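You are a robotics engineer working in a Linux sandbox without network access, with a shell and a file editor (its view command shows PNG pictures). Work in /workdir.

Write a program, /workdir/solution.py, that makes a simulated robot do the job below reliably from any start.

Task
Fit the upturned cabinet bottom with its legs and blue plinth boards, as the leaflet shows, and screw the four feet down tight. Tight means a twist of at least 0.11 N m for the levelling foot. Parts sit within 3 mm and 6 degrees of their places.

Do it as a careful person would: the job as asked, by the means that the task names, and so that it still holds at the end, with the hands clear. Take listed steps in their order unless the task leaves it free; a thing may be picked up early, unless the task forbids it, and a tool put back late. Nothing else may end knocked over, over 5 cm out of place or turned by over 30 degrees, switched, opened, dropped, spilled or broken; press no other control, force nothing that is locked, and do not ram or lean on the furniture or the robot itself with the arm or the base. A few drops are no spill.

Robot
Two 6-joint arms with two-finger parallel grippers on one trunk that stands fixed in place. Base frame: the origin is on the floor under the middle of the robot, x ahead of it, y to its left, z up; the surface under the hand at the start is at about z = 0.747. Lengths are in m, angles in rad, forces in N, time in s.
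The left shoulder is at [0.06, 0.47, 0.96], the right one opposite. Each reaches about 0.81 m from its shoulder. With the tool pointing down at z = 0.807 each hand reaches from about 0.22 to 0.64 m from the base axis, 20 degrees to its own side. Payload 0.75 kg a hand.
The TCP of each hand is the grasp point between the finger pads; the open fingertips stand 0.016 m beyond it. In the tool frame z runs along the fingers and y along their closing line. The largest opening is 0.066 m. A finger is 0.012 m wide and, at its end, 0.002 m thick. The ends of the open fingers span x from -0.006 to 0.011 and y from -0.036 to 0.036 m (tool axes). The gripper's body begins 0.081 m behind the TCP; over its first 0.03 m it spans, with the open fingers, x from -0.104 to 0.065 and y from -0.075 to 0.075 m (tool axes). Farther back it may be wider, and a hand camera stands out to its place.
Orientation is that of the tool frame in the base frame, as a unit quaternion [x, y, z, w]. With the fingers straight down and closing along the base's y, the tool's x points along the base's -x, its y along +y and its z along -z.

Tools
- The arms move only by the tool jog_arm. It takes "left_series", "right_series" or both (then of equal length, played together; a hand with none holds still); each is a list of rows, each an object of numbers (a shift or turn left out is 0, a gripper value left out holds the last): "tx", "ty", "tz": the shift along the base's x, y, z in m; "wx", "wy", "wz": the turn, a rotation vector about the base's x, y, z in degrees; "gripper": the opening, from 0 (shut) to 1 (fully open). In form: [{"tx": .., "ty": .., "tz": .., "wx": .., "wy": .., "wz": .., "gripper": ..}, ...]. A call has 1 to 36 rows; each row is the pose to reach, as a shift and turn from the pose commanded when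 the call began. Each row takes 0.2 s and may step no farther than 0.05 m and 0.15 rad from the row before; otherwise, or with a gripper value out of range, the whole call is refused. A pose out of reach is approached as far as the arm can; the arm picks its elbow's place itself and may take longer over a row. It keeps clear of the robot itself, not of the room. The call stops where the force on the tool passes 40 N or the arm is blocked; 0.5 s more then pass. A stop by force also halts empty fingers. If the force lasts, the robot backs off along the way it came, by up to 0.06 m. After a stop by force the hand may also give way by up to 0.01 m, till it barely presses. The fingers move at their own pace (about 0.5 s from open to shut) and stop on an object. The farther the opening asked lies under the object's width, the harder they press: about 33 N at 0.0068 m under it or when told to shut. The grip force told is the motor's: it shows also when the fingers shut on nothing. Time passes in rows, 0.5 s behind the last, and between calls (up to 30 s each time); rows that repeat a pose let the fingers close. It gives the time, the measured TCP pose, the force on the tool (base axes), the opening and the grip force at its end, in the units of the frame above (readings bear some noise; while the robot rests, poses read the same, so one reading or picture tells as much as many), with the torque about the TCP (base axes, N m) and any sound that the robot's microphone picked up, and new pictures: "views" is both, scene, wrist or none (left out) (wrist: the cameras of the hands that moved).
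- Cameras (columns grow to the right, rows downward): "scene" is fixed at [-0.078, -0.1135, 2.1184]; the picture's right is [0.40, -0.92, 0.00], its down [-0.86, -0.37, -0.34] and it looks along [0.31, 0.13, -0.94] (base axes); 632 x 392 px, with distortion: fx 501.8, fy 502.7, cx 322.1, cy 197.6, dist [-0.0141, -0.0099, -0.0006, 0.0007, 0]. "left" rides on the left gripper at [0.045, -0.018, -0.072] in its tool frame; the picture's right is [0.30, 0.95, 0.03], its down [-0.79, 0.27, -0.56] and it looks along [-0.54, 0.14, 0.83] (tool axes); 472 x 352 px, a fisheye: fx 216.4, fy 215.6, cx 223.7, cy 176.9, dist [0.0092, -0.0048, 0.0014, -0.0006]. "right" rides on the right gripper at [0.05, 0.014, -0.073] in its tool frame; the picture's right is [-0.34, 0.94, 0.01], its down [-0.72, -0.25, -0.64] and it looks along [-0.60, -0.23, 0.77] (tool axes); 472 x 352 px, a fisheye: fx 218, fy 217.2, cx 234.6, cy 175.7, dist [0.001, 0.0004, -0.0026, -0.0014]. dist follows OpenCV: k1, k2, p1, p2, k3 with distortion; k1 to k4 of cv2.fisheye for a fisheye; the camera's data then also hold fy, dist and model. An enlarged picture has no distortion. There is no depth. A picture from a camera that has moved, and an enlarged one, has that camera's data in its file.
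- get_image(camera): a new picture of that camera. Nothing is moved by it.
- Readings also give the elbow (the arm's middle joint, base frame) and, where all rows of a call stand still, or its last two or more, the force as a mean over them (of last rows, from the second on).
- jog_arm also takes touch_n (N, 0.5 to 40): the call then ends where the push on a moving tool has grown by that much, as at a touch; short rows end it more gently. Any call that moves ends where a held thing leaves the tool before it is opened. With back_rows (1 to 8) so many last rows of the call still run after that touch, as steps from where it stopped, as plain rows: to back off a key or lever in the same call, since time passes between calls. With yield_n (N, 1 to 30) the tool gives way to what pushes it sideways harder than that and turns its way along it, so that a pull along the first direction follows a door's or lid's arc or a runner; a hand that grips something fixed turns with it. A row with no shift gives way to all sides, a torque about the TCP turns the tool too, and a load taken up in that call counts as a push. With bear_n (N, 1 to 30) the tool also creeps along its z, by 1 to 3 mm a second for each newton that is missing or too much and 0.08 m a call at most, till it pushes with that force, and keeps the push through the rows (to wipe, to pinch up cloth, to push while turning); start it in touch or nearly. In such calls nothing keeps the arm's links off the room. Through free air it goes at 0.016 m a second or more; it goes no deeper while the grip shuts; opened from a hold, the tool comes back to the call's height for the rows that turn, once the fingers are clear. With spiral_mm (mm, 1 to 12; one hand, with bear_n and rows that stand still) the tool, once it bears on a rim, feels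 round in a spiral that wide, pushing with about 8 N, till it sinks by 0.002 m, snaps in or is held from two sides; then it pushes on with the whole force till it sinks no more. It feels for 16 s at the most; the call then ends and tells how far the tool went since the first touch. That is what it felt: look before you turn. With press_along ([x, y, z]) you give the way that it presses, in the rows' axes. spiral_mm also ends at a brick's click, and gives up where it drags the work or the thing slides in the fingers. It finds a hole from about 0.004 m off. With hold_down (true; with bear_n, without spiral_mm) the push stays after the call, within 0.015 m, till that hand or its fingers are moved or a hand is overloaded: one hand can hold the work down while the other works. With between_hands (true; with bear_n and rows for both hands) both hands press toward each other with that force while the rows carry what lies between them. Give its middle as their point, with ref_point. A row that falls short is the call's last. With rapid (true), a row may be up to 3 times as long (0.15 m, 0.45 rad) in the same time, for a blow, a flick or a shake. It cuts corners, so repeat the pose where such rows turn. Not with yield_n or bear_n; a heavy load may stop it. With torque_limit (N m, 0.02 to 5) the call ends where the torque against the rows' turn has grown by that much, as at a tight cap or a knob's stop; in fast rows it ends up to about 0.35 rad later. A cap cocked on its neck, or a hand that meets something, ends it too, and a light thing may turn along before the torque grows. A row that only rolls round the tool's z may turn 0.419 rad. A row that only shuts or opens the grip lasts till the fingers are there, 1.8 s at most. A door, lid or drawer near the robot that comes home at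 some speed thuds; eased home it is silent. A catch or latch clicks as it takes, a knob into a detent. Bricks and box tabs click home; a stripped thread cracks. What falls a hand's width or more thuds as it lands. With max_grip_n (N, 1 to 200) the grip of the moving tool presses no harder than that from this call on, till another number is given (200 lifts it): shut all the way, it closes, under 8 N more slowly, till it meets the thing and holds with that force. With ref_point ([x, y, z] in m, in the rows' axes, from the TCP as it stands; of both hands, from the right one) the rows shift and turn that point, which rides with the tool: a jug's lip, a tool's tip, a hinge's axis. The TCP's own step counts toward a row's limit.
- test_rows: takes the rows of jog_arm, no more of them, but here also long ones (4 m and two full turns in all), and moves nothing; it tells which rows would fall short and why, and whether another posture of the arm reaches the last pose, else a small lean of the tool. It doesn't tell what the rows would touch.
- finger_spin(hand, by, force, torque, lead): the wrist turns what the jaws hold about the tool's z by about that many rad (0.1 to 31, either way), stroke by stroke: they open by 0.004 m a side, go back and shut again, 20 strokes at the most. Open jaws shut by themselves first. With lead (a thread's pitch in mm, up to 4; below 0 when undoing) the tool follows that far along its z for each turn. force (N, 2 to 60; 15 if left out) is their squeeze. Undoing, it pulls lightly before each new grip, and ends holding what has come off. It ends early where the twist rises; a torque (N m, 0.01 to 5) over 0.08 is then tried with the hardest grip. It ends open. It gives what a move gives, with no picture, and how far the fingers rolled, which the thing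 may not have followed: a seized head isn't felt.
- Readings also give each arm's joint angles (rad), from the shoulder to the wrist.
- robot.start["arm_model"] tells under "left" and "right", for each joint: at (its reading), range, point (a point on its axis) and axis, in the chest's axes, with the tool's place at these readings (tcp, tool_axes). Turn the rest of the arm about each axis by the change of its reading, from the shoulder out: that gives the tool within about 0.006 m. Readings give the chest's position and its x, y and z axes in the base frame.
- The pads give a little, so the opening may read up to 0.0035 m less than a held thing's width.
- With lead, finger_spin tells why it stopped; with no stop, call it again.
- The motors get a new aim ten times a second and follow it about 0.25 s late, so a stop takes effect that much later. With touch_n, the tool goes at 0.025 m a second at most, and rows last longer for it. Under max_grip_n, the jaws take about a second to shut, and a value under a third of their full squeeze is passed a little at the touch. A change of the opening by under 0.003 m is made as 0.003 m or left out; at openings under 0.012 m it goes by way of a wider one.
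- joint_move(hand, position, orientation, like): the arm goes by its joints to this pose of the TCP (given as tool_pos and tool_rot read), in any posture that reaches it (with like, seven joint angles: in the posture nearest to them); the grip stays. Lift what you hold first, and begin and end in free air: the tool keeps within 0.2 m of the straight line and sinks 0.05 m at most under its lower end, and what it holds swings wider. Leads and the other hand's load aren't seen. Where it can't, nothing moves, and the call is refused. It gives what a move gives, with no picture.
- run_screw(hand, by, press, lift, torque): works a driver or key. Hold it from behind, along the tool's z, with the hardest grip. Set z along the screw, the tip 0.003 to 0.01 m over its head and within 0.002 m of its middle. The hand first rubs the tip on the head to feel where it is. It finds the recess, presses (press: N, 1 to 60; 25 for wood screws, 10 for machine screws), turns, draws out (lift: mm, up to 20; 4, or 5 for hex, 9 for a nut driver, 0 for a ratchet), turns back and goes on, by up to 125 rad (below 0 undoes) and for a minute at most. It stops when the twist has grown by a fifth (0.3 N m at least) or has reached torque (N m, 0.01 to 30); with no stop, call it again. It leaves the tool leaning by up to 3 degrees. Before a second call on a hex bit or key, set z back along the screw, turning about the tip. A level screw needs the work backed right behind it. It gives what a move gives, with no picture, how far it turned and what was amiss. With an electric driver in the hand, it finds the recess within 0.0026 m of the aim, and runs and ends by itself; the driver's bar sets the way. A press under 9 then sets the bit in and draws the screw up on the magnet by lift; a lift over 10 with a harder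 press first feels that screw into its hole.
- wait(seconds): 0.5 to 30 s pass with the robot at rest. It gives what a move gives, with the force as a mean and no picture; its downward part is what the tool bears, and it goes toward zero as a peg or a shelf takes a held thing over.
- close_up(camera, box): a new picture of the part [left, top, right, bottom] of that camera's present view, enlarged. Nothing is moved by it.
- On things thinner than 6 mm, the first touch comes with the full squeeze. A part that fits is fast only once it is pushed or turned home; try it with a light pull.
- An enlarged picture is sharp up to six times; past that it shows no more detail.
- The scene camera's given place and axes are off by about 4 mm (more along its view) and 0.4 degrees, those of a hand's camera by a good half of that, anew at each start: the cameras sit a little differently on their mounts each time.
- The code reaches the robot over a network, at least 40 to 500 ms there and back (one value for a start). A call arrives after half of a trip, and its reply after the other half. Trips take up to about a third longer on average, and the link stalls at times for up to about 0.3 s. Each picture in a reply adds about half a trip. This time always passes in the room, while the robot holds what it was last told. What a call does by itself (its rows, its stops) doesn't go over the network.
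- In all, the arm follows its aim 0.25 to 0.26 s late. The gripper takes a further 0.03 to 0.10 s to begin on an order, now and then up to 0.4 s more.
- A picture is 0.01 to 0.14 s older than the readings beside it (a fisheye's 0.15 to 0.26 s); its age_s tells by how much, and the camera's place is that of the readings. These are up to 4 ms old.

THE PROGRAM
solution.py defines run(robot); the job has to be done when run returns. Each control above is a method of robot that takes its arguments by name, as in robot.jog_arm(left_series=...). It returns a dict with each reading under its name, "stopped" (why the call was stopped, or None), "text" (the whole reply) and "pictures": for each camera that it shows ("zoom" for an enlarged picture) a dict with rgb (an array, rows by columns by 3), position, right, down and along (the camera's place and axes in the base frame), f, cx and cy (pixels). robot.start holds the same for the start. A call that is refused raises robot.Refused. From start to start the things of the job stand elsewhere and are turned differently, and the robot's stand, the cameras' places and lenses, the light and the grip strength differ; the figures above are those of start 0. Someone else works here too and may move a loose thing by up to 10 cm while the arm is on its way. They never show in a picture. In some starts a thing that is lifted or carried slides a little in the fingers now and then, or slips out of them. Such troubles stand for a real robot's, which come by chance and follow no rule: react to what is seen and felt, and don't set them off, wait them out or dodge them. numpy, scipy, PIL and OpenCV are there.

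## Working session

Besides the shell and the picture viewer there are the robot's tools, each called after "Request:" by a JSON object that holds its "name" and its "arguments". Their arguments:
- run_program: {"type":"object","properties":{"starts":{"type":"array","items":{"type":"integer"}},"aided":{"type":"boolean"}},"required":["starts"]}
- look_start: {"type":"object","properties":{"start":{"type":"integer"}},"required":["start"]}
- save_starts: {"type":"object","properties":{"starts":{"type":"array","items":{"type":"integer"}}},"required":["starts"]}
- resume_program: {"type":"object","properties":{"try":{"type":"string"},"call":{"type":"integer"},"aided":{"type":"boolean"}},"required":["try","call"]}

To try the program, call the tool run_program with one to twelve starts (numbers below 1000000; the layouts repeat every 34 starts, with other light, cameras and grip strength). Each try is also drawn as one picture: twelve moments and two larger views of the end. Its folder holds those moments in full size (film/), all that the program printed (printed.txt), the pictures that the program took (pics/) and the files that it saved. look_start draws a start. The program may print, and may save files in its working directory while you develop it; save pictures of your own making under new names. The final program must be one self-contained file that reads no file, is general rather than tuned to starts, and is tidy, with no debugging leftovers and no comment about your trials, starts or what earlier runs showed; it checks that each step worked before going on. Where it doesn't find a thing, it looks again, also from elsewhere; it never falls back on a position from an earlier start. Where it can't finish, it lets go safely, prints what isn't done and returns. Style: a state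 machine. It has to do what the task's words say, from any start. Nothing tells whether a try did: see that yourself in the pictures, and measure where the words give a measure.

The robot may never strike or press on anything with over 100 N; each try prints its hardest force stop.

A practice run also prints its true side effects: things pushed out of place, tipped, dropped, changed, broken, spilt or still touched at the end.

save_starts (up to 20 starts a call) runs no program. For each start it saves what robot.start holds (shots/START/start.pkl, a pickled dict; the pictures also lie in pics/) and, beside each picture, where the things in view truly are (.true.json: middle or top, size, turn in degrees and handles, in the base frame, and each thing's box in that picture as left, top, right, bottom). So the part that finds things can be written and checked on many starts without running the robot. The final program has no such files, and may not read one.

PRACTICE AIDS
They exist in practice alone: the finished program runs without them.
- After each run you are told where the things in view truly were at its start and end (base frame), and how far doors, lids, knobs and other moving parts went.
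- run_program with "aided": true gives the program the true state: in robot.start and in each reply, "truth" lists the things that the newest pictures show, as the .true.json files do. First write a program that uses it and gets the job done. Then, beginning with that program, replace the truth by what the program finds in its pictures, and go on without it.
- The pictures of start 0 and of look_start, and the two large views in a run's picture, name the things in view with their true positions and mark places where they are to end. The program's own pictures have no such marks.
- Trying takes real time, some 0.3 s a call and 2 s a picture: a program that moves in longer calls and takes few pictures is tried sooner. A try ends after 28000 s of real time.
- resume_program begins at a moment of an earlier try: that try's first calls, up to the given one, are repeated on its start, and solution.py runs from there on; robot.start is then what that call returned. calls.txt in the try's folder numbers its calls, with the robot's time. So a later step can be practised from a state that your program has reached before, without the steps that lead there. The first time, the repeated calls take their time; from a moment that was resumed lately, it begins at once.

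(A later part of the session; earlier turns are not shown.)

```bash
cd /workdir && cat src/d_kin.py && cat dev.py && cat sm.py tt.py && ls runs/ 2>/dev/null | tail -20; ls
```

```text
# ---------------------------------------------------------------- the arms' kinematics

class Chain:
    """One arm. Its angles are heading, shoulder lift, elbow bend, forearm roll, wrist bend and spin."""

    SOFTNESS = np.array([3.2, 3.2, 2.4, 14, 9.5, 14]) * 1e-3

    def __init__(self, model, chest):
        points = np.array(model['point']) + chest
        self.shoulder = points[1]
        self.upper = norm(points[3] - points[1])
        self.fore = norm(points[5] - points[3])
        self.hand = norm(np.array(model['tcp']) + chest - points[5])
        self.reach = self.upper + self.fore - 7 * MM
        self.low = np.array([-2.6, 0.17, 0.0, -1.9, 0.3, -2.95])
        self.high = np.array([2.6, 2.6, 2.6, 1.9, 2.1, 2.95])

    def wrist(self, T):
        return T[..., :3, 3] - self.hand * T[..., :3, 2]

    def angles(self, T, spare=1e-6):
        """Inverse kinematics with the elbow up; a pose out of reach gets the arm all but stretched."""
        w = self.wrist(T) - self.shoulder
        a, b = self.upper, self.fore
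        d = np.clip(norm(w), 0.05, a + b - spare)
        head = heading(w)
        bend = np.arccos((d * d - a * a - b * b) / (2 * a * b))
        lift = np.arctan2(w[..., 2], norm(w[..., :2])) + np.arctan2(b * np.sin(bend), a + b * np.cos(bend))
        forearm = rot(head[..., None] * Z) @ rot((bend - lift)[..., None] * Y)
        M = np.swapaxes(forearm, -1, -2) @ T[..., :3, :3]
        pitch = np.arccos(np.clip(M[..., 0, 2], -1, 1))
        roll = np.arctan2(M[..., 1, 2], -M[..., 2, 2])
        spin = np.arctan2(M[..., 0, 1], -M[..., 0, 0])
        return np.stack([head, lift, bend, roll, pitch, spin], -1)

    def links(self, q):
        """The frames at the six joints, their axes, and the tool's pose."""
        q = np.asarray(q, float)
        frames, axes = [], []
        T = shift(self.shoulder)
        for i, (length, axis) in enumerate(((0, Z), (0, -Y), (self.upper, Y), (self.fore, X), (0, Y), (0, X))):
            T = T @ shift(length * X) @ turn(q[..., i, None] * axis)
            frames.append(T)
            axes.append(T[..., :3, :3] @ axis)
        return np.stack(frames, -3), np.stack(axes, -2), T @ shift(self.hand * X) @ turn(np.pi / 2 * Y)

    def tool(self, q):
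        return self.links(q)[2]

    def sag(self, q):
        """How far the arm's own weight pulls each joint from its command."""
        frames, axes, T = self.links(q)
        joints = frames[..., :3, 3]
        masses = ((0.8, 1, (joints[..., 1, :] + joints[..., 2, :]) / 2),
                  (0.6, 2, (joints[..., 2, :] + joints[..., 3, :]) / 2),
                  (0.9, 5, at(T, (-0.01, 0, -0.11))))
        torque = sum(mass * (np.arange(6) <= last) * (np.cross(p[..., None, :] - joints, -9.8 * Z) * axes).sum(-1)
                     for mass, last, p in masses)
        return torque * self.SOFTNESS

    def levers(self, T, point):
        """How a point of the tool moves with each joint."""
        frames, axes, T = self.links(self.angles(T))
        return np.cross(axes, at(T, point) - frames[:, :3, 3])

    def slack(self, T):
        """How far, in metres of reach, a pose lies inside what the arm can do."""
        q = self.angles(T)
        limits = 0.2 * np.minimum(q - self.low, self.high - q)[..., [0, 1, 3, 4, 5]].min(-1)
        wrist = self.wrist(T)
        distance, off_trunk = norm(wrist - self.shoulder), norm(wrist * [1, 0.5, 0]) - 0.17
        return np.min([self.reach - distance, distance - 0.2, off_trunk, limits], 0)


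def slide(distance):
    """The covariance of a thing that has slid about so far on level ground."""
    return distance ** 2 * covariance([1, 1, 0.07], [0.27, 0.27, 3.3])


class Calibration:
    """Kalman filter for what lies between an arm's readings and the world that the cameras see.

    The state holds the joints' offsets, the pose of the stand, that of the camera on its
    bracket, and a remainder that only lasts while the arm stays where it is."""

    LASTING = np.r_[0.025, 0.015, 0.015, 0.045, 0.045, 0.04, [7 * MM] * 3, [0.007] * 3, [3 * MM] * 3, [0.004] * 3]
    PASSING = np.array([1.5, 1.5, 2.0, 4.0, 4.0, 5.0]) * 1e-3
    PIVOT = np.array([0.45, 0.1, 0.78])

    def __init__(self, chain, mount):
        self.chain, self.mount, self.prior = chain, mount, np.r_[self.LASTING, self.PASSING]
        self.reset()

    def remount(self, mount):
        self.mount, self.prior[12:15] = mount, 0.4 * MM
        self.reset()

    def reset(self):
        self.state = np.zeros(24)
        self.spread = np.diag(self.prior ** 2)

    def tool(self, reading, state=None):
        x = self.state if state is None else state
        q = self.chain.angles(reading)
        T = self.chain.tool(q + x[..., :6] + x[..., 18:]) @ inv(self.chain.tool(q)) @ reading
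        return nudge(T, x[..., 6:12], self.PIVOT)

    def bracket(self, state=None):
        return nudge(self.mount, (self.state if state is None else state)[..., 12:18])

    def camera(self, reading, state=None):
        return self.tool(reading, state) @ self.bracket(state)

    def reading_for(self, T, rounds=4):
        reading = T
        for _ in range(rounds):
            reading = reading @ inv(self.tool(reading)) @ T
        return reading

    def moved(self, joint_change):
        keep = np.r_[np.ones(18), np.full(6, np.exp(-norm(joint_change) / 0.5 - 0.02))]
        self.state = self.state * keep
        self.spread = self.spread * np.outer(keep, keep)
        self.spread[18:, 18:] += np.diag(self.PASSING ** 2 * (1 - keep[18:] ** 2))

    def loosen(self, distance):
        """Allows for the kit having slid about so far on the table."""
        self.spread[6:12, 6:12] += slide(distance)

    def slope(self, reading, pivot):
        cameras = self.camera(reading, self.state + 1e-5 * np.eye(24))
        return gap(self.camera(reading), cameras, pivot).T / 1e-5

    def doubt(self, reading, pivot):
        """The covariance of where the camera sees a thing at the pivot."""
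        H = self.slope(reading, pivot)
        return H @ self.spread @ H.T

    def update(self, reading, camera, noise, pivot):
        """Takes in a measured pose of the camera; gives the surprise in standard deviations."""
        start = self.state
        for _ in range(3):
            H = self.slope(reading, pivot)
            expected = H @ self.spread @ H.T + noise
            gain = self.spread @ H.T @ np.linalg.inv(expected)
            surprise = gap(self.camera(reading), camera, pivot) + H @ (self.state - start)
            self.state = start + gain @ surprise
        self.spread = (np.eye(24) - gain @ H) @ self.spread
        self.spread = (self.spread + self.spread.T) / 2
        return np.linalg.solve(np.linalg.cholesky(expected), surprise)
import sys; sys.path.insert(0,'/workdir')
import devlog,pickle,time,traceback
asm=devlog.build(); globals().update({k:v for k,v in asm.__dict__.items() if not k.startswith('__')})
from PIL import Image
np.set_printoptions(precision=2,suppress=True,linewidth=200)
exec(open('/workdir/dv.py').read().split('np.set_printoptions')[1].split('\n',1)[1])
U=np.array([1e3]*3+[57.3]*3)
def _slim(v):
    d=dict(v.__dict__); d.pop('maps',None); d.pop('tone',None); d.pop('paints',None); return d
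def _fat(v,d):
    v.__dict__.update(d); v.tone=cv2.GaussianBlur(v.rgb.astype(np.float32),(0,0),0.7)
View.__getstate__=_slim; View.__setstate__=_fat
def _slimkit(k):
    d=dict(k.__dict__); d['_templates']={}; d['_grasps']={}; return d
Kit.__getstate__=_slimkit
# ---- tracing
LOG=[]
def say(*a):
    LOG.append(' '.join(str(x) for x in a)); open('trace.txt','a').write(LOG[-1]+'\n')
def f1(v): return '['+' '.join('%.1f'%x for x in v)+']'
class G: j=None; R=None; k=0; snaps=True
_search=asm.search
def search_(shape,T,views,spread,others=Solids(),*a,**k):
    f=_search(shape,T,views,spread,others,*a,**k); j=G.j
    if j is None: return f
    name=next((n for n,s in j.kit.shapes.items() if s is shape),'work'); piv=at(T,shape.middle) if name!='work' else j.arm.T[:3,3]
    say('     see',name,'%.2f'%f.score,f.count,f1(gap(T,f.T,piv)*U),'#%d'%G.R.n); G.k+=1
    if G.snaps and name!='panel': Image.fromarray(overlay(views[-1],[(shape,f.T,(0,255,0) if name=='work' else (255,0,0))],z=2,others=others)).save('s%03d_%d_%s.jpg'%(G.R.n,G.k,name),quality=80)
    return f
asm.search=search_
def wrap_(cls,name,show):
    f=getattr(cls,name)
    def g(self,*a,**k):
        r=f(self,*a,**k)
        if G.j is not None: show(self,r,*a,**k)
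        return r
    g.__name__=name; setattr(cls,name,g)
def extra(r): return ' | '.join(l for l in r['text'].split('\n') if not l.startswith(('left_','right_','chest','truth','clock','stops so far')) and 'joints allow' not in l)[:250]
def _jog(a,r,*x,**k):
    if r['stopped'] or extra(r): say('     !! #%d'%G.R.n,extra(r)[:150])
wrap_(Arm,'jog',_jog)
wrap_(Arm,'grip',lambda a,r,w,**k:say('    grip %.1f -> %.1f'%(w*1e3,a.width*1e3),'F',f1(a.force),f1(gap(G.j.part.T@G.j.move.grasp,a.T)*U) if w==0 and a.held is None else ''))
def _off(j,goal): return f1(np.kron(np.eye(2),j.kit.P[:3,:3].T)@j.offset(goal)*U)
wrap_(Job,'hover',lambda j,r,goal,h,tries=0:say('    hover %.1f'%(h*1e3),_off(j,goal),'F',f1(j.arm.force),'#%d'%G.R.n))
wrap_(Job,'sight_opening',lambda j,r,v:say('    opening',f1(np.kron(np.eye(2),j.kit.P[:3,:3].T)@gap(j.move.goal,r[0],at(j.move.goal,j.leads.mean(0)))*U),'pinch %.1f'%(r[1]*1e3)))
wrap_(Job,'ease_in',lambda j,r,goal,end,room:say('    eased',end,'%.1f'%(room*1e3),_off(j,goal),'F',f1(j.arm.force)))
wrap_(Job,'press',lambda j,r,goal,force,step,stop=0:say('    press %.0f to %.1f'%(force,stop*1e3),_off(j,goal),'F',f1(j.arm.force),'load %.1f #%d'%(j.arm.load,G.R.n)))
wrap_(Arm,'wind',lambda a,r,poses,*x,**k:say('    wind %d rows, turned before %.0f'%(len(poses),G.j.slot.turned/DEG),'left',f1(gap(poses[-1],a.T)*U),'F',f1(a.force),'M',r[a.side+'_torque'],'w%.1f'%(a.width*1e3),'h %.1f'%(G.j.offset(G.j.move.goal)[2]*1e3)))
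wrap_(Arm,'_absorb',lambda a,r,reply:a.posture[3]<0.25 and say('     !! elbow %.2f'%a.posture[3]))
wrap_(Arm,'gauge',lambda a,r:say('    gauge',a.side,r,f1(gap(a.told_mount,a.calibration.mount)*U)))
wrap_(Job,'centre',lambda j,r:say('    centred',_off(j,j.move.goal),'F',f1(j.arm.force)))
def _find(s,r,w):
    tr=[t for t in (G.R.truth or []) if t['name'] in KIND]; o=[]
    for p in r:
        c=s.kit.middle(p); o.append('%s %.1f (%d,%d,%d) t%.0f'%(p.kind,p.evidence,*(c*1e3),np.arccos(min(1,p.T[2,2]))/DEG))
    say('    found',{k:v for k,v in w.items() if v},'; '.join(o))
wrap_(Scout,'find',_find)
def _measure(j,r):
    kit=j.kit; say('    MEAS',' '.join('%s%s(%.1f,%.1f,%.1f)%s'%(''.join(x[0] for x in s.name.split()[:-1]),s.name.split()[-1][0].upper(),*(kit.misfit(s,f.T)[:3]@kit.P[:3,:3]*1e3),('' if f.score>.5 else 's%.2f'%f.score)+('G%.1f'%(kit.off_grooves(r,s)*1e3) if s.kind=='short' else '')) for s,f in r.items() if s.kind not in('socket','leg')))
wrap_(Job,'measure',_measure)
_ft=asm.fit_together
def ft_(*a):
    j,G.j=G.j,None
    if j is not None: pickle.dump((j,a,G.R.truth),open('meas%d.pkl'%G.R.n,'wb'))
    r=_ft(*a); G.j=j; return r
asm.fit_together=ft_
def true_offsets(j,truth):
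    if not truth: return ''
    kit=j.kit; got={}
    for t in truth:
        kind=KIND.get(t['name'])
        if not kind: continue
        c=np.array(t['centre']); mid=lambda s:at(kit.homes(s)[0],kit.shapes[kind].middle)
        s=min((s for s in kit.slots if s.kind==kind),key=lambda s:norm(mid(s)-c))
        if norm(mid(s)-c)<0.04: got[s]=(at(inv(kit.P),mid(s)),at(inv(kit.P),c),t['tilt'])
    ref=[v for s,v in got.items() if s.kind=='socket']
    if len(ref)<3: return 'few sockets'
    a=np.array([v[0] for v in ref]); b=np.array([v[1] for v in ref]); A=(a-a.mean(0))@[1,1j,0]; B=(b-b.mean(0))@[1,1j,0]; w=(B*A.conj()).sum()/(abs(A)**2).sum()
    o=[]
    for s in kit.slots:
        if s in got and s.kind not in('socket','leg'):
            m,c,t=got[s]; d=((c-b.mean(0))@[1,1j,0])/w-(m-a.mean(0))@[1,1j,0]
            o.append('%s%s(%.1f,%.1f,%.1f)%s'%(''.join(x[0] for x in s.name.split()[:-1]),s.name.split()[-1][0].upper(),d.real*1e3,d.imag*1e3,((c-b.mean(0))-(m-a.mean(0)))[2]*1e3,'t%d'%t if t else ''))
    return ' '.join(o)
def drive(robot,ck=None,until=None,patch=None,cap=4200,stall=700):
    t0=time.time()
    if ck:
        devlog.Logged.real=robot; R,j,name=pickle.load(open('/workdir/runs/'+ck,'rb')); state=getattr(j,name,None)
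    else:
        R=devlog.Logged(robot); j=Job(R); state=j.gauge
    for a in j.arms.values(): a.__dict__.setdefault('first_posture',[0.9,0.3,0.,1.2,0.,1.7,0.]); a.__dict__.setdefault('posture',list(a.first_posture))
    j.__dict__.setdefault('hunts',0); G.j,G.R=j,R; counts={}; mark=(-1,0)
    if patch: state=patch(j) or state
    try:
        while state:
            name=state.__name__; counts[name]=counts.get(name,0)+1
            if name in('choose','enter','inspect','review'): pickle.dump((R,j,name),open('ck%d.pkl'%R.n,'wb'))
            info=''
            if name=='approach':
                m=j.move; lean=lambda T:np.arccos(min(1,-(T@m.grasp)[2,2]))/DEG
                info='%s %s cost %.1f final %s lean %.0f/%.0f at %s'%(j.slot.name,m.arm.side,m.cost,m.final,lean(j.part.T),lean(m.goal),f1(j.kit.middle(j.part)*1e3))
            say('%s #%d t=%.0f real=%.0f'%(name.upper(),R.n,j.arm.clock,time.time()-t0),info)
            if until and until(j,name): break
            nd=sum(s.done for s in j.kit.slots)
            if nd!=mark[0]: mark=(nd,time.time())
            if time.time()-t0>cap or time.time()-mark[1]>stall*(1+(nd>11)): print('DEV ABORT',name,R.n); break
            state=state()
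            if name=='review' or (name=='verify' and j.slot.kind=='foot'): say('    TRUE',true_offsets(j,R.truth))
            if name=='verify': say('    misfit',f1(j.kit.misfit(j.slot,j.part.T)*U),j.slot.done)
    except Exception: traceback.print_exc(file=sys.stdout)
    print(sum(s.done for s in j.kit.slots),'done; reviews',j.reviews,'real %.0f'%(time.time()-t0),true_offsets(j,R.truth) if j.reviews else '')
    R.save(); return j
def oldpatch(j):
    old=j.kit; kit=j.kit=Kit(); kit.settle(old.P,old.k); kit.loose=old.loose
    for a,b in zip(kit.slots,old.slots):
        a.done=b.done
        if b is j.slot: j.slot=a
    for a in j.arms.values():
        a.told_mount=a.calibration.mount; a.aim=a.chain.angles(a.reading)
    j.arm.jog(np.zeros((1,6)))
    return j.enter

def watch(robot,kinds=('leg','long','short','foot','socket')):
    """after each jog: note true changes of the fitted parts"""
    last={}
    def show(a,r,*x,**k):
        tr=robot.get_image(camera=a.side).get('truth') or []; j=G.j; o=[]
        for t in tr:
            kind=KIND.get(t['name'])
            if kind not in kinds: continue
            c=np.array(t['centre']); s=min((s for s in j.kit.slots if s.kind==kind),key=lambda s:norm((at(j.kit.homes(s)[0],j.kit.shapes[kind].middle)-c)[:2]))
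            if norm((at(j.kit.homes(s)[0],j.kit.shapes[kind].middle)-c))>0.03: continue
            nm=''.join(w[0] for w in s.name.split()[:-1])+kind[:2].upper()
            v=(*np.rint(c*1e3).astype(int),int(t['yaw']%90) if kind!='foot' else 0,t['tilt'])
            if last.get(nm)!=v: o.append('%s %d,%d,%d y%d t%d'%(nm,*v))
            last[nm]=v
        if o: say('      TRUE #%d'%G.R.n,'; '.join(o))
    wrap_(Arm,'jog',show)

_bs=asm.bore_shows
def bs_(kit,T,views,others):
    v=_bs(kit,T,views,others)
    if G.j is not None and v and T[2,2]<.9: say('     bore %.2f'%v)
    return v
asm.bore_shows=bs_
def odd(robot,kinds=('socket','leg','long','foot'),**kw):
    """only handles the most awkward part, up to its entering"""
    S={}
    def until(j,name):
        kit=j.kit
        if name=='choose' and not S:
            tr=[t for t in robot.get_image(camera='scene')['truth'] if KIND.get(t['name']) in kinds]
            t=max(tr,key=lambda t:(t['tilt']>12)*(1000-100*kinds.index(KIND[t['name']]))+(KIND[t['name']]==kinds[0])*t['centre'][0]+t['tilt']/100); S['k']=KIND[t['name']]; c=np.array(t['centre'])
            print('odd',S['k'],t['tilt'],f1(c*1e3))
            order=['socket','leg','long','short','foot']
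            for p in [p for p in kit.loose if p.kind==S['k'] and norm(kit.middle(p)-c)>0.04]:
                kit.slots.remove([s for s in kit.slots if s.kind==S['k']][0]); kit.shapes['x']=kit.shapes[p.kind]; p.kind='x'
            kit.slots.sort(key=lambda s:s.kind!=S['k'])
            miss=Kit.missing
            def m2(self):
                l=self.loose; self.loose=[p for p in l if p.kind!='x']; r=miss(self); self.loose=l; return r
            Kit.missing=m2
            so=Kit.slot_of; Kit.slot_of=lambda self,p:(p.kind=='x') or so(self,p)
            if S['k'] in('leg','long','foot','socket'):
                while sum(s.kind==S['k'] for s in kit.slots)>1: kit.slots.remove([s for s in kit.slots if s.kind==S['k']][0])
        if name=='enter':
            print('held',[(t['name'],t['tilt']) for t in G.R.truth if norm(np.array(t['centre'])-at(j.arm.carried,j.shape.middle))<0.03]); return True
    return drive(robot,until=until,**kw)
import sys,glob,re
C=dict(LIFT_OUT='O',START_THREAD='',APPROACH='a',GRASP='g',CARRY='c',ENTER='E',BACK_OUT='B',SEAT='S',SCREW='w',SET_DOWN='D',VERIFY='V',INSPECT='I',SURVEY='Y',STOW='T',SLIPPED='!',REVIEW='R',CENTRE='',SHOVE='H',TIP='X')
for p in sys.argv[1:]:
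  for d in sorted(glob.glob('/workdir/runs/%s*'%p)):
    out=[];cur=None
    for l in open(d+'/trace.txt'):
        w=l.split()
        if w[0]=='APPROACH':
            m=re.match(r'APPROACH #(\d+) t=\d+ real=\d+ (.*) (left|right) cost \S+ final (\w+) lean (\d+)/(\d+)',l)
            name=''.join(x[0] for x in m[2].split()[:-1])+m[2].split()[-1][0].upper()
            if name!=cur: cur=name; out.append(' %s#%s:'%(name,m[1]))
            out.append('l' if m[3]=='left' else 'r')
        elif w[0] in C: out.append(C[w[0]])
        elif 'force on the tool' in l: out.append('F')
        elif 'reach' in l: out.append('^')
        elif '!!' in l and 'torque' not in l: out.append('?')
    s=''.join(out)
    s=re.sub(r'((l|r)gw)\1+',lambda m:'(%sw%d)'%(m[2],len(m[0])//3),s).replace('gcESV','.')
    print(d.split('/')[-1],s)
import sys,re,glob
d=glob.glob('/workdir/runs/%s*'%sys.argv[1])[0] if '_' in sys.argv[1] else None
a,b=map(int,sys.argv[2:4]); n=0
for l in open(d+'/trace.txt'):
    m=re.search(r'#(\d+)',l)
    if m: n=int(m[1])
    if a<=n<=b: print(re.sub(r' t=\d+ real=\d+','',l.strip())[:160])
037_start67
037_start98
037_start99
038_start47
039_start12
039_start16
040_start18
040_start19
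040_start23
040_start50
041_start23
041_start37
041_start38
041_start39
041_start40
041_start50
041_start60
041_start61
041_start62
041_start66
__pycache__
camlib.py
dev.py
devarm.py
devlib.py
devlog.py
dv.py
ex.py
lg.py
mk.sh
off.py
pics
runs
sh.py
shots
sm.py
solution.py
src
start0
tmp
tr.py
tt.py
```

```bash
cd /workdir && python sm.py 041_start23 041_start66 041_start62 041_start60 041_start40 && grep -n "MEAS\|TRUE\|REVIEW" runs/041_start23/trace.txt | cut -c1-330
```

```text
041_start23 Y flS#21:l. frS#55:rgrgcEBEBEBEBEBEBEBESV nlS#204:lgcEBEBESV nrS#259:r. flL#294:llgcEBESV frL#348:r. nlL#387:rgcDl. nrL#447:rrrgcDIr. flB#512:l. nlB#550:l. lsB#586:rgcDl. rsB#657:r.rgSVrgSVrgSVrgSV flF#778:rgcDlgcEwlgw frF#855:rgcEwrV(rw2)rgrgw nlF#982:rgcDlgcEwlgw nrF#1055:rgcEwrg(rw2) flF#1129:(lw3)V frF#1181:rgwrrgr(rw2)^(rw4)rg(rw4)VrgrgwVrgwVrgwV nlF#1509:(lw3)V nrF#1553:(rw3)^(rw3)VR flF#1663:lgV frF#1680:rgVrrrgVrgV nlF#1766:lgV nrF#1784:rgrgVR rsB#1833:rgOcDR frF#1874:rgVR flB#1914:lgV nlB#1929:lgVR rsB#1965:rgcEBESVrgVR frF#2071:rgVrrgVrgVrgVrgrgVR flB#2221:lgVlgV nlB#2255:lgVR rsB#2293:rgOcDR frF#2336:rgV nlF#2361:lg
041_start66 Y flS#22:lgcEBEBEBEBEBEBEBEBETcDl. frS#166:l. nlS#198:l. nrS#225:ll. flL#258:l. frL#289:lgcEBESV nlL#336:l. nrL#371:l. flB#405:l.Y nlB#454:l. lsB#487:rgc?I?rgcDl.I rsB#579:lI
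041_start62 Y flS#21:l. frS#52:ll. nlS#88:lgcEBESV nrS#126:lgcEBESV flL#169:l. frL#204:l. nlL#240:l. nrL#269:r. flB#309:l. nlB#348:l. lsB#380:rgc?Ir
041_start60 Y flS#22:lgcESBESBESBESBESBESBESBESBETcDl. frS#257:ll. nlS#295:l. nrS#324:lgcFFD?Tc?DIllgcDIYIIIYI
041_start40 Y flS#21:lgcEBESV frS#62:l. nlS#92:ll. nrS#125:l. flL#159:l. frL#193:l. nlL#227:rgcDl. nrL#281:r.
686:    TRUE flB(0.1,-0.1,0.3) nlB(-1.1,0.1,0.3) lsB(-0.0,0.1,0.3) rsB(-1.0,-0.1,0.3) flF(0.3,0.0,4.8) frF(0.1,0.2,8.8)
904:    TRUE flB(-0.6,0.9,-0.2) nlB(-0.4,0.6,-0.2) lsB(-0.5,0.5,-0.2) rsB(-0.5,3.1,-0.2) flF(0.2,-0.7,-0.7) frF(0.7,4.7,6.3)t4 nlF(-0.6,-0.2,4.3) nrF(-0.2,2.2,4.3)t2
1113:    TRUE flB(1.7,-0.0,-0.9)t1 nlB(-0.7,0.5,0.1) lsB(0.7,0.1,0.1) rsB(0.3,3.3,0.1) flF(2.4,0.2,0.5)t2 frF(2.2,0.0,0.5)t2 nlF(-0.2,-0.5,4.5) nrF(-0.3,3.3,4.5)t2
1148:    TRUE flB(0.5,-0.7,-1.2)t1 nlB(-0.5,1.7,-0.2) lsB(0.1,1.0,-0.2) rsB(0.9,3.0,-0.2) flF(1.0,-3.1,0.3)t3 frF(1.0,-0.1,-0.7) nlF(-0.0,0.1,4.3) nrF(0.0,3.1,4.3)t2
1174:    TRUE flB(0.5,-0.7,0.1) nlB(-0.5,1.7,0.1) lsB(0.1,2.0,0.1) rsB(-0.1,3.0,0.1) flF(-0.0,-1.1,0.5)t1 frF(0.0,-0.1,-0.5) nlF(-0.0,0.1,4.5) nrF(0.0,3.1,4.5)t2
1196:    TRUE flB(1.1,-1.1,0.1) nlB(-0.6,1.6,0.1) lsB(0.3,1.3,0.1) rsB(0.2,3.2,0.1) flF(0.9,-0.8,-0.5) frF(0.3,-0.2,-0.5) nlF(0.2,-0.3,4.5) nrF(-0.3,3.3,4.5)t2
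1243:    TRUE flB(1.1,-1.1,0.1) nlB(0.4,0.6,-0.9)t1 lsB(0.3,-0.7,0.1) rsB(0.2,3.2,0.1) flF(0.9,-0.8,-0.5) frF(0.3,-0.2,-0.5) nlF(0.2,-0.3,-0.5) nrF(-0.3,3.3,4.5)t3
1334:    TRUE flB(1.1,-3.2,-0.4) nlB(1.4,-1.4,-0.4) lsB(1.3,-2.7,-0.4) rsB(0.2,-0.8,-0.4) flF(0.8,-3.8,0.0)t3 frF(0.3,-5.2,1.0)t4 nlF(0.1,-5.3,1.0)t4 nrF(0.6,0.3,-1.0)
1337:REVIEW #1648 t=2858 real=4054 
1347:    MEAS flB(0.9,-1.2,-0.0) nlB(0.5,0.1,-0.0) lsB(1.1,-1.7,-0.0)G0.6 rsB(0.2,1.4,-0.0)G1.3 flF(-0.2,-2.8,0.1) frF(1.2,-4.0,-0.0) nlF(-0.7,-4.1,-0.2) nrF(-0.2,2.0,-0.1)
1348:    TRUE flB(1.1,-3.2,-0.4) nlB(1.4,-1.4,-0.4) lsB(1.3,-2.7,-0.4) rsB(0.2,-0.8,-0.4) flF(0.8,-3.8,0.0)t3 frF(0.3,-5.2,1.0)t4 nlF(0.1,-5.3,1.0)t4 nrF(0.6,0.3,-1.0)
1366:    TRUE flB(-0.1,-1.3,0.1) nlB(1.6,-0.7,0.1) lsB(1.1,-1.3,0.1) rsB(0.4,0.2,0.1) flF(-0.3,-0.2,0.5) frF(0.3,-3.2,0.5)t3 nlF(0.1,-1.8,0.5)t1 nrF(0.8,0.2,-0.5)
1389:    TRUE flB(0.8,-1.7,0.1) nlB(1.7,-0.9,0.1) lsB(1.3,-1.8,0.1) rsB(0.2,0.3,0.1) flF(0.6,-0.7,-0.5) frF(0.1,-3.3,0.5)t2 nlF(0.3,-2.2,0.5)t1 nrF(0.9,0.2,-0.5)
1427:    TRUE flB(2.6,-0.9,0.1) nlB(1.4,-1.2,0.1) lsB(0.9,-1.9,0.1) rsB(0.1,1.9,0.1) flF(2.4,-0.8,0.5)t2 frF(3.0,-0.6,0.5)t2 nlF(-0.0,-1.4,0.5)t1 nrF(0.6,-0.2,-0.5)
1446:    TRUE flB(0.8,-1.7,0.3) nlB(1.7,-0.9,0.3) lsB(1.3,-1.8,0.3) rsB(0.2,2.3,0.3) flF(0.6,-0.7,-0.2) frF(0.1,-2.3,0.8)t3 nlF(0.4,-1.2,0.8)t1 nrF(0.9,0.2,-0.2)
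1463:    TRUE flB(0.8,-1.7,0.3) nlB(0.7,0.1,0.3) lsB(1.3,-1.8,0.3) rsB(0.2,2.3,0.3) flF(0.6,-0.7,-0.2) frF(0.1,-2.3,0.8)t2 nlF(0.4,-0.2,-0.2) nrF(0.9,0.2,-0.2)
1488:    TRUE flB(0.8,-1.7,0.3) nlB(1.7,-0.9,0.3) lsB(1.3,-1.8,0.3) rsB(0.2,1.3,0.3) flF(0.6,-0.7,-0.2) frF(0.1,-2.3,0.8)t2 nlF(0.4,-0.2,-0.2) nrF(0.9,0.2,-0.2)
1491:REVIEW #1818 t=3209 real=4460 
1497:    MEAS flB(1.2,-1.2,-0.0) nlB(1.2,-0.6,-0.0) lsB(1.3,-1.1,-0.0)G0.4 rsB(0.3,0.8,-0.0)G2.1 flF(0.1,-0.3,0.1) frF(0.7,-2.6,0.0) nlF(0.3,-0.5,0.1) nrF(0.2,0.4,-0.0)
1498:    TRUE flB(0.8,-1.7,0.3) nlB(1.7,-0.9,0.3) lsB(1.3,-1.8,0.3) rsB(0.2,1.3,0.3) flF(0.6,-0.7,-0.2) frF(0.1,-2.3,0.8)t2 nlF(0.4,-0.2,-0.2) nrF(0.9,0.2,-0.2)
1518:REVIEW #1859 t=3326 real=4597 
1526:    MEAS flB(1.0,-1.3,-0.0) nlB(1.3,0.0,-0.0) lsB(1.2,-1.3,-0.0)G0.5 flF(0.2,-0.3,0.1) frF(0.8,-2.9,-0.0) nlF(0.6,-0.7,0.2) nrF(0.7,0.7,-0.0)
1527:    TRUE flB(0.8,-1.7,0.1) nlB(1.7,0.1,0.1) lsB(1.3,-1.8,0.1) flF(0.6,-0.7,-0.5) frF(0.1,-3.3,0.5)t2 nlF(1.4,-0.2,-0.5) nrF(0.9,0.2,-0.5)
1545:    TRUE flB(1.1,0.4,0.3) nlB(1.4,0.1,0.3) lsB(1.3,-0.2,0.3) flF(0.9,-0.3,-0.2) frF(0.3,0.3,-0.2) nlF(0.2,0.2,-0.2) nrF(0.6,-0.2,-0.2)
1548:REVIEW #1899 t=3434 real=4720 
1554:    MEAS flB(1.0,-0.2,-0.0) nlB(1.1,-0.0,-0.0) lsB(1.1,-0.9,-0.0)G0.4 flF(0.3,-0.3,0.1) frF(0.4,-0.3,0.0) nlF(0.2,-0.5,0.1) nrF(0.2,0.1,-0.0)
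1555:    TRUE flB(1.1,0.4,0.3) nlB(1.4,0.1,0.3) lsB(1.3,-0.2,0.3) flF(0.9,-0.3,-0.2) frF(0.3,0.3,-0.2) nlF(0.2,0.2,-0.2) nrF(0.6,-0.2,-0.2)
1591:REVIEW #1947 t=3540 real=4832 
1598:    MEAS flB(-1.1,-0.4,-0.0) nlB(0.9,0.7,0.0) lsB(-0.3,-0.7,-0.0)G0.5 flF(-0.6,-0.1,0.1) frF(0.1,-0.3,0.0) nlF(0.2,0.2,0.0) nrF(0.1,0.5,-0.0)
1599:    TRUE flB(-0.9,-0.6,-0.7)t1 nlB(1.4,1.1,-0.7)t1 lsB(0.3,-1.2,0.3) flF(-0.1,-0.3,-0.2) frF(-0.7,-0.7,-0.2) nlF(0.2,0.2,-0.2) nrF(0.6,0.8,-0.2)
1666:REVIEW #2056 t=3747 real=5080 
1672:    MEAS flB(-1.0,-1.5,-0.0) nlB(0.2,0.5,-0.0) lsB(-0.5,-1.0,0.0)G0.4 rsB(-1.2,0.9,-0.0)G1.1 flF(-0.6,-0.3,0.1) frF(-0.1,-3.6,0.0) nlF(-0.6,0.1,0.0) nrF(-0.6,0.8,-0.1)
1673:    TRUE flB(-0.7,-1.6,0.1) nlB(0.2,0.1,0.1) lsB(-0.2,-1.8,0.1) rsB(-0.3,0.3,0.1) flF(0.1,-0.7,-0.5) frF(-0.4,-3.3,0.5)t2 nlF(-0.1,-0.2,-0.5) nrF(0.3,0.2,-0.5)
1693:    TRUE flB(-0.7,-2.6,-0.2) nlB(0.2,0.1,-0.2) lsB(-0.2,-0.8,-0.2) rsB(-0.3,0.3,-0.2) flF(0.1,-0.7,-0.7) frF(-0.4,-7.3,1.3)t5 nlF(-0.1,-0.2,-0.7) nrF(0.3,0.2,-0.7)
1724:    TRUE flB(0.1,-2.5,-0.2) nlB(-0.1,0.5,-0.2) lsB(0.7,-0.4,-0.2) rsB(-0.7,3.4,-0.2) flF(0.0,-0.4,-0.7) frF(0.3,-7.2,1.3)t5 nlF(-0.3,0.2,-0.7) nrF(-0.0,1.4,-0.7)
1745:    TRUE flB(1.1,-0.5,-0.9)t1 nlB(-0.1,0.5,0.1) lsB(0.7,-0.4,0.1) rsB(-0.7,2.4,0.1) flF(1.1,0.6,-0.5) frF(1.3,-3.2,0.5)t2 nlF(-0.3,0.2,-0.5) nrF(-0.0,1.4,-0.5)
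1767:    TRUE flB(0.6,0.2,0.3) nlB(0.4,0.8,0.3) lsB(-0.1,1.1,0.3) rsB(-0.9,2.9,0.3) flF(0.4,0.2,-0.2) frF(0.0,0.4,-0.2) nlF(-1.0,-0.4,-0.2) nrF(-0.3,0.8,-0.2)
1801:    TRUE flB(-0.1,0.0,-0.7)t1 nlB(0.6,1.0,0.3) lsB(0.4,1.3,0.3) rsB(-0.9,2.8,0.3) flF(-0.1,0.2,-0.2) frF(-0.9,-0.8,0.8)t1 nlF(-0.6,-0.2,-0.2) nrF(-0.4,0.8,-0.2)
1804:REVIEW #2206 t=4015 real=5471 
1809:    MEAS flB(-0.3,-0.1,-0.0) nlB(0.1,0.7,-0.0) lsB(-0.0,0.5,0.0)G0.4 rsB(-1.3,2.1,-0.0)G1.9 flF(-0.0,-0.1,0.1) frF(-0.1,-1.2,0.1) nlF(-0.4,-0.2,0.0) nrF(-0.6,0.8,-0.0)
1810:    TRUE flB(-0.1,0.0,-0.7)t1 nlB(0.6,1.0,0.3) lsB(0.4,1.3,0.3) rsB(-0.9,2.8,0.3) flF(-0.1,0.2,-0.2) frF(-0.9,-0.8,0.8)t1 nlF(-0.6,-0.2,-0.2) nrF(-0.4,0.8,-0.2)
1864:REVIEW #2275 t=4148 real=5648 
1871:    MEAS flB(0.6,-1.0,-0.0) nlB(2.1,0.9,-0.0) lsB(1.3,-1.1,0.0)G0.4 rsB(0.1,1.3,-0.0)G2.4 flF(-0.1,-0.3,0.1) frF(0.1,-1.2,0.0) nlF(2.5,0.3,0.2) nrF(2.4,0.9,-0.0)
1872:    TRUE flB(0.3,-1.1,-0.2) nlB(2.2,0.6,-1.2)t1 lsB(1.8,-2.3,-0.2) rsB(0.7,0.8,-0.2) flF(0.2,-0.2,-0.7) frF(-0.4,-1.8,0.3)t1 nlF(2.9,0.3,0.3)t2 nrF(2.4,0.7,0.3)t2
1892:REVIEW #2321 t=4286 real=5818 
1902:    MEAS flB(0.1,-1.0,-0.0) nlB(3.0,1.0,-0.0) lsB(1.1,-0.6,0.0)G0.6 flF(-0.6,-0.0,-0.0) frF(-0.2,-2.6,-0.0) nlF(4.3,0.5,0.1) nrF(5.4,1.4,-0.1)
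1903:    TRUE flB(-0.0,-1.7,-0.4) nlB(4.0,0.7,-0.4) lsB(1.1,-1.2,-0.4) flF(-0.4,0.1,-1.0) frF(-0.4,-3.3,0.0)t2 nlF(5.4,0.2,1.0)t4 nrF(5.4,0.8,1.0)t4
1922:    TRUE flB(-0.8,0.2,-0.2) nlB(2.8,0.8,-0.2) lsB(1.4,-0.6,-0.2) flF(-0.0,0.4,-0.7) frF(-0.4,0.2,-0.7) nlF(4.4,0.8,1.3)t4 nrF(5.1,0.6,1.3)t4
```

```bash
cd /workdir && python tt.py 041_start23 2056 2275 | grep -v "^TRUE\|^MEAS" | cut -c1-150
```

```text
see work 0.57 1198 [0.5 0.6 -0.5 0.2 0.0 0.1] #2056
see work 0.59 1186 [0.4 0.1 -1.2 0.5 0.1 0.1] #2056
see short 0.91 186 [-0.3 -0.5 2.6 0.1 0.3 0.2] #2056
misfit [0.2 -1.0 1.5 0.1 -0.1 -0.5] True
CHOOSE #2056
REVIEW #2056
see work 0.49 2302 [-0.2 -1.9 0.7 -0.2 0.1 0.2] #2060
see work 0.50 2285 [1.5 -2.1 1.0 -0.1 0.6 0.2] #2060
see work 0.50 2292 [1.3 -2.3 1.0 -0.0 0.5 0.2] #2060
see work 0.59 2020 [0.7 -1.0 -0.5 0.0 -0.1 0.3] #2067
see work 0.59 2489 [-0.3 -0.8 0.9 0.1 -0.0 0.1] #2071
CHOOSE #2071
APPROACH #2071 far right foot right cost 0.0 final True lean 22/22 at [506.5 -26.5 854.9]
see work 0.50 1047 [8.9 -6.2 -0.0 -0.3 -0.8 -0.8] #2076
see work 0.57 1049 [10.7 -7.3 2.0 -0.5 -0.4 -0.6] #2076
see foot 0.71 186 [-1.3 1.8 -1.7 -0.2 0.5 0.1] #2077
see foot 0.66 186 [-0.8 0.8 -0.9 0.3 0.3 0.5] #2081
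GRASP #2081
grip 0.0 -> 41.7 F [5.8 4.5 3.9] [2.7 -1.4 -1.0 0.0 -0.0 -0.0]
CENTRE #2084
press 3 to 0.0 [4.6 5.7 -3.5 0.2 -0.2 0.1] F [-13.3 -5.9 6.4] load 3.2 #2090
centred [4.6 5.7 -3.5 0.2 -0.2 0.1] F [-13.3 -5.9 6.4]
RELEASE #2090
grip 50.8 -> 50.7 F [-6.5 -5.8 -0.4]
VERIFY #2093
see work 0.50 1541 [-6.8 4.9 2.0 -0.1 0.5 1.7] #2095
see work 0.48 1545 [-5.4 6.2 -0.7 0.3 0.9 2.0] #2095
see work 0.49 1535 [-6.6 5.5 1.2 -0.0 0.4 1.8] #2095
see foot 0.20 266 [3.5 -0.6 1.5 0.5 0.2 9.6] #2095
see foot 0.69 278 [9.5 -1.2 0.2 1.3 5.9 0.3] #2095
misfit [4.0 3.6 -2.9 1.3 6.3 -3.0] False
CHOOSE #2095
APPROACH #2095 far right foot right cost 0.1 final True lean 30/28 at [506.9 -22.8 852.0]
see work 0.51 1116 [3.9 -1.2 0.0 -0.1 -0.2 -0.6] #2097
see work 0.52 1111 [5.4 -1.3 1.6 -0.5 0.1 -0.3] #2097
see foot 0.66 182 [1.6 -2.6 0.2 -0.7 -0.4 0.7] #2098
see foot 0.65 179 [2.0 -1.5 0.6 0.4 1.3 1.1] #2102
see foot 0.65 179 [2.0 -1.5 0.6 0.4 1.3 1.1] #2102
CHOOSE #2102
APPROACH #2102 far right foot right cost 0.1 final True lean 30/28 at [510.5 -26.8 852.8]
see work 0.48 1038 [2.8 -2.2 -0.9 -0.2 -0.1 -0.3] #2104
see work 0.50 1046 [3.4 -2.7 -1.6 -0.2 0.3 -0.3] #2104
see work 0.50 1049 [3.7 -3.3 -0.6 -0.2 0.2 -0.2] #2104
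see foot 0.67 188 [0.5 0.2 0.6 -0.2 -1.2 1.0] #2105
see foot 0.69 186 [-2.1 1.0 5.3 1.0 0.1 1.5] #2109
see foot 0.66 181 [1.0 0.0 -5.2 -1.1 -0.5 1.0] #2113
see foot 0.67 182 [1.2 -1.0 -0.1 0.9 1.4 1.1] #2117
GRASP #2117
grip 0.0 -> 40.8 F [-11.1 -8.8 0.2] [0.2 0.1 2.0 0.1 0.2 -0.4]
CENTRE #2120
press 3 to 0.0 [6.1 5.1 -2.9 0.5 -0.5 0.7] F [-1.4 5.5 13.5] load 3.6 #2126
centred [6.1 5.1 -2.9 0.5 -0.5 0.7] F [-1.4 5.5 13.5]
RELEASE #2126
grip 50.8 -> 51.0 F [4.4 2.6 2.9]
VERIFY #2129
see work 0.43 1490 [-5.5 3.9 0.5 0.0 0.5 1.5] #2131
see work 0.45 1497 [-4.6 5.9 -2.5 0.5 0.8 1.8] #2131
see work 0.47 1457 [-9.4 3.9 -2.7 0.5 0.8 0.2] #2131
see foot 0.49 228 [2.7 0.3 1.1 0.2 0.7 0.1] #2131
see foot 0.67 228 [2.3 0.6 1.2 -0.1 6.2 1.6] #2131
misfit [-3.2 6.4 -1.1 0.2 6.7 -2.0] False
CHOOSE #2131
APPROACH #2131 far right foot right cost 0.1 final True lean 30/29 at [499.7 -19.9 853.8]
see work 0.51 1002 [1.0 -0.1 1.2 0.0 -0.2 0.6] #2133
see work 0.53 1007 [1.3 0.3 1.6 -0.1 -0.2 0.8] #2133
see foot 0.67 181 [10.5 -6.3 -1.6 -0.4 -0.5 -0.4] #2134
see foot 0.66 177 [-0.5 0.9 0.1 1.0 0.3 -0.2] #2137
GRASP #2137
grip 0.0 -> 39.9 F [14.3 10.8 -0.3] [0.6 -0.8 1.3 0.2 0.0 -0.0]
CENTRE #2139
press 3 to 0.0 [1.0 1.8 -3.2 0.2 -0.1 0.1] F [-4.9 -2.3 2.8] load 3.5 #2145
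centred [1.0 1.8 -3.2 0.2 -0.1 0.1] F [-4.9 -2.3 2.8]
RELEASE #2145
grip 50.8 -> 50.4 F [5.5 4.6 -1.1]
VERIFY #2148
see work 0.48 1652 [-8.7 4.1 -0.9 0.1 0.7 0.6] #2150
see work 0.51 1663 [-9.6 5.6 -0.6 -0.1 0.2 0.6] #2150
see work 0.52 1669 [-10.4 6.0 -0.7 -0.1 -0.2 0.5] #2150
see foot 0.56 370 [3.4 1.9 1.9 -0.8 0.6 -1.5] #2150
see foot 0.56 380 [3.3 2.0 1.8 -1.0 1.3 -0.9] #2150
misfit [1.6 2.2 -1.1 -1.0 0.7 -2.0] False
CHOOSE #2150
APPROACH #2150 far right foot right cost 0.1 final True lean 22/23 at [504.5 -24.1 853.8]
see work 0.57 1011 [1.3 0.9 -0.9 0.0 -0.1 -0.4] #2152
see work 0.58 1011 [1.0 1.1 -0.9 -0.1 -0.3 -0.5] #2152
see foot 0.70 186 [3.4 -3.0 -0.3 0.0 0.9 -0.9] #2153
see foot 0.65 186 [-1.0 1.1 0.8 0.5 0.5 -0.4] #2157
see foot 0.66 187 [-1.0 1.1 0.7 0.7 0.8 -0.4] #2157
GRASP #2157
grip 0.0 -> 41.1 F [2.4 1.4 2.6] [-1.3 0.3 -3.7 -0.1 0.5 0.4]
CENTRE #2160
press 3 to 0.0 [4.0 4.4 -1.9 0.4 -0.1 0.2] F [-12.4 -7.1 4.3] load 3.3 #2165
centred [4.0 4.4 -1.9 0.4 -0.1 0.2] F [-12.4 -7.1 4.3]
RELEASE #2165
grip 50.8 -> 51.3 F [-2.7 -1.6 -1.0]
VERIFY #2168
see work 0.50 1449 [-5.9 3.7 -0.9 0.3 0.5 0.2] #2170
see work 0.52 1450 [-5.8 3.8 -1.7 0.5 0.6 0.1] #2170
see work 0.52 1470 [-6.8 4.5 -0.2 0.1 -0.2 0.2] #2170
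see foot 0.56 338 [3.9 -2.1 -1.3 0.4 0.4 -0.5] #2170
see foot 0.58 336 [4.0 -2.6 -0.9 0.1 -0.1 -0.5] #2170
misfit [-0.6 2.0 -2.3 0.4 0.8 -1.9] False
CHOOSE #2170
APPROACH #2170 far right foot right cost 0.1 final True lean 22/22 at [502.3 -24.3 852.6]
see work 0.57 1013 [3.1 0.3 -2.4 -0.2 -0.2 -0.3] #2172
see work 0.60 1015 [2.6 0.2 -2.8 -0.0 -0.6 -0.3] #2172
see foot 0.71 186 [3.7 -4.8 2.3 -0.2 -0.6 -1.2] #2173
see foot 0.66 186 [-4.1 2.6 -1.1 -0.1 -0.3 -0.9] #2176
see foot 0.67 182 [-3.1 1.9 -0.2 -0.1 -0.3 -0.7] #2178
see foot 0.65 183 [-3.1 2.2 -0.1 0.0 -0.1 -0.6] #2180
see foot 0.65 178 [-0.5 0.2 -0.5 0.1 0.1 -0.5] #2182
GRASP #2182
CHOOSE #2185
APPROACH #2185 far right foot right cost 0.1 final True lean 30/30 at [495.3 -22.1 852.9]
see work 0.55 984 [-3.2 0.9 -0.7 0.1 0.1 0.1] #2187
see work 0.56 986 [-3.8 0.7 -0.5 0.3 -0.2 0.1] #2187
see foot 0.66 186 [6.7 -3.7 -0.0 0.1 0.1 -0.8] #2188
see foot 0.63 182 [-4.5 3.0 -0.0 0.4 -0.2 -0.2] #2192
see foot 0.64 181 [-4.7 3.4 -0.3 0.7 0.4 -0.1] #2192
see foot 0.64 181 [-0.9 -0.4 -1.7 0.0 0.5 -0.6] #2194
see foot 0.65 181 [-1.1 -0.2 -1.9 0.2 1.4 -0.2] #2194
GRASP #2194
grip 0.0 -> 40.8 F [-7.2 -4.9 0.7] [-0.2 -1.3 -2.0 -0.1 0.2 0.3]
CENTRE #2197
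press 3 to 0.0 [3.3 4.5 -4.0 -0.2 -0.2 0.6] F [7.8 10.6 2.2] load 0.6 #2201
centred [3.3 4.5 -4.0 -0.2 -0.2 0.6] F [7.8 10.6 2.2]
RELEASE #2201
grip 50.8 -> 50.7 F [2.9 2.5 -0.1]
VERIFY #2204
see work 0.48 1592 [-4.6 1.9 -0.4 0.2 0.3 0.6] #2206
see work 0.49 1665 [-4.6 2.0 -1.2 0.4 0.5 0.6] #2206
see work 0.48 1632 [-4.6 1.9 -0.5 0.3 0.2 0.7] #2206
see foot 0.52 326 [4.6 -1.9 2.0 0.7 1.1 -1.4] #2206
see foot 0.56 326 [4.7 -2.5 2.6 -0.1 2.3 -0.9] #2206
misfit [-0.2 1.5 -2.2 0.9 0.9 -1.3] True
CHOOSE #2206
REVIEW #2206
see work 0.52 2315 [-1.2 -0.2 -1.0 0.0 0.3 0.0] #2210
see work 0.53 2315 [-0.8 -0.3 -1.3 0.1 0.4 0.1] #2210
see work 0.60 2017 [1.0 -0.1 -0.8 -0.0 0.0 0.0] #2217
see work 0.59 2572 [-1.6 -0.3 0.3 0.1 -0.0 0.3] #2221
CHOOSE #2221
APPROACH #2221 far long board left cost 5.2 final True lean 30/30 at [512.3 47.8 817.3]
see work 0.65 468 [0.4 0.1 -1.1 0.0 0.0 0.1] #2223
see long 0.78 243 [-1.2 2.6 -2.3 0.4 -0.2 0.0] #2224
see long 0.75 226 [0.9 -2.6 3.6 -0.5 -0.0 0.2] #2226
see long 0.78 246 [0.3 0.0 -0.2 -0.1 -0.1 0.0] #2228
GRASP #2228
grip 0.0 -> 11.1 F [0.6 -0.7 1.4] [1.1 -0.6 0.9 -0.2 -0.0 0.2]
CENTRE #2230
press 3 to 0.0 [0.2 -1.1 1.2 0.0 -0.2 -0.3] F [-0.7 0.4 2.5] load 3.6 #2233
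centred [0.2 -1.1 1.2 0.0 -0.2 -0.3] F [-0.7 0.4 2.5]
RELEASE #2233
grip 20.9 -> 21.3 F [-1.5 1.0 0.1]
VERIFY #2236
see work 0.52 829 [0.6 -0.2 3.0 -0.3 -0.1 -0.1] #2238
see work 0.54 825 [0.9 -0.3 3.4 -0.2 0.1 -0.1] #2238
see long 0.65 570 [-0.2 -1.0 1.8 -0.0 -0.2 0.1] #2238
misfit [0.2 0.1 3.1 0.3 -0.0 -0.3] False
CHOOSE #2238
APPROACH #2238 far long board left cost 4.3 final True lean 30/30 at [512.3 48.2 820.5]
see work 0.32 448 [0.6 -0.9 0.2 -0.0 -0.0 0.1] #2240
see work 0.46 500 [-1.8 3.8 -4.2 0.4 0.3 0.6] #2240
see work 0.41 519 [-3.8 2.2 -0.1 0.1 0.0 0.0] #2240
see long 0.76 255 [0.6 -2.6 -1.9 -0.7 -0.5 -0.0] #2241
see long 0.76 271 [-0.0 1.2 -1.7 -0.1 -0.3 0.0] #2243
GRASP #2243
grip 0.0 -> 11.1 F [2.6 -2.0 3.4] [-0.3 0.4 1.3 -0.2 0.1 -0.0]
CENTRE #2245
press 3 to 0.0 [-0.6 -0.5 -0.5 -0.1 0.4 0.2] F [4.0 -3.3 7.6] load 3.6 #2250
centred [-0.6 -0.5 -0.5 -0.1 0.4 0.2] F [4.0 -3.3 7.6]
RELEASE #2250
grip 20.9 -> 21.3 F [3.7 -2.5 1.0]
VERIFY #2253
see work 0.64 799 [0.3 -0.6 1.5 -0.2 -0.1 -0.1] #2255
see long 0.72 451 [-0.9 0.6 -1.4 0.1 -0.3 0.1] #2255
misfit [-0.2 0.2 -1.9 -0.3 -0.5 0.4] True
CHOOSE #2255
APPROACH #2255 near long board left cost 0.1 final True lean 0/0 at [417.0 48.1 817.3]
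see work 0.66 439 [-1.0 1.6 0.1 0.2 0.1 0.0] #2257
see long 0.72 204 [1.1 -4.9 1.3 0.3 -0.1 -0.3] #2258
see long 0.70 215 [0.3 1.9 0.1 -0.3 -0.2 -0.1] #2262
GRASP #2262
grip 0.0 -> 11.1 F [-0.2 -1.2 1.8] [1.7 -0.3 2.2 -0.3 0.3 -0.1]
CENTRE #2265
press 3 to 0.0 [0.3 0.7 1.1 0.3 -0.1 -0.1] F [-6.3 7.2 5.8] load 3.7 #2270
centred [0.3 0.7 1.1 0.3 -0.1 -0.1] F [-6.3 7.2 5.8]
RELEASE #2270
grip 20.9 -> 21.3 F [4.2 -6.8 1.0]
VERIFY #2273
see work 0.61 843 [1.0 -0.5 1.4 -0.1 -0.2 -0.2] #2275
see long 0.70 408 [-0.0 1.5 -1.6 -0.1 0.6 -0.0] #2275
misfit [-0.7 1.8 -0.3 -0.1 0.8 -0.1] True
CHOOSE #2275
REVIEW #2275
```

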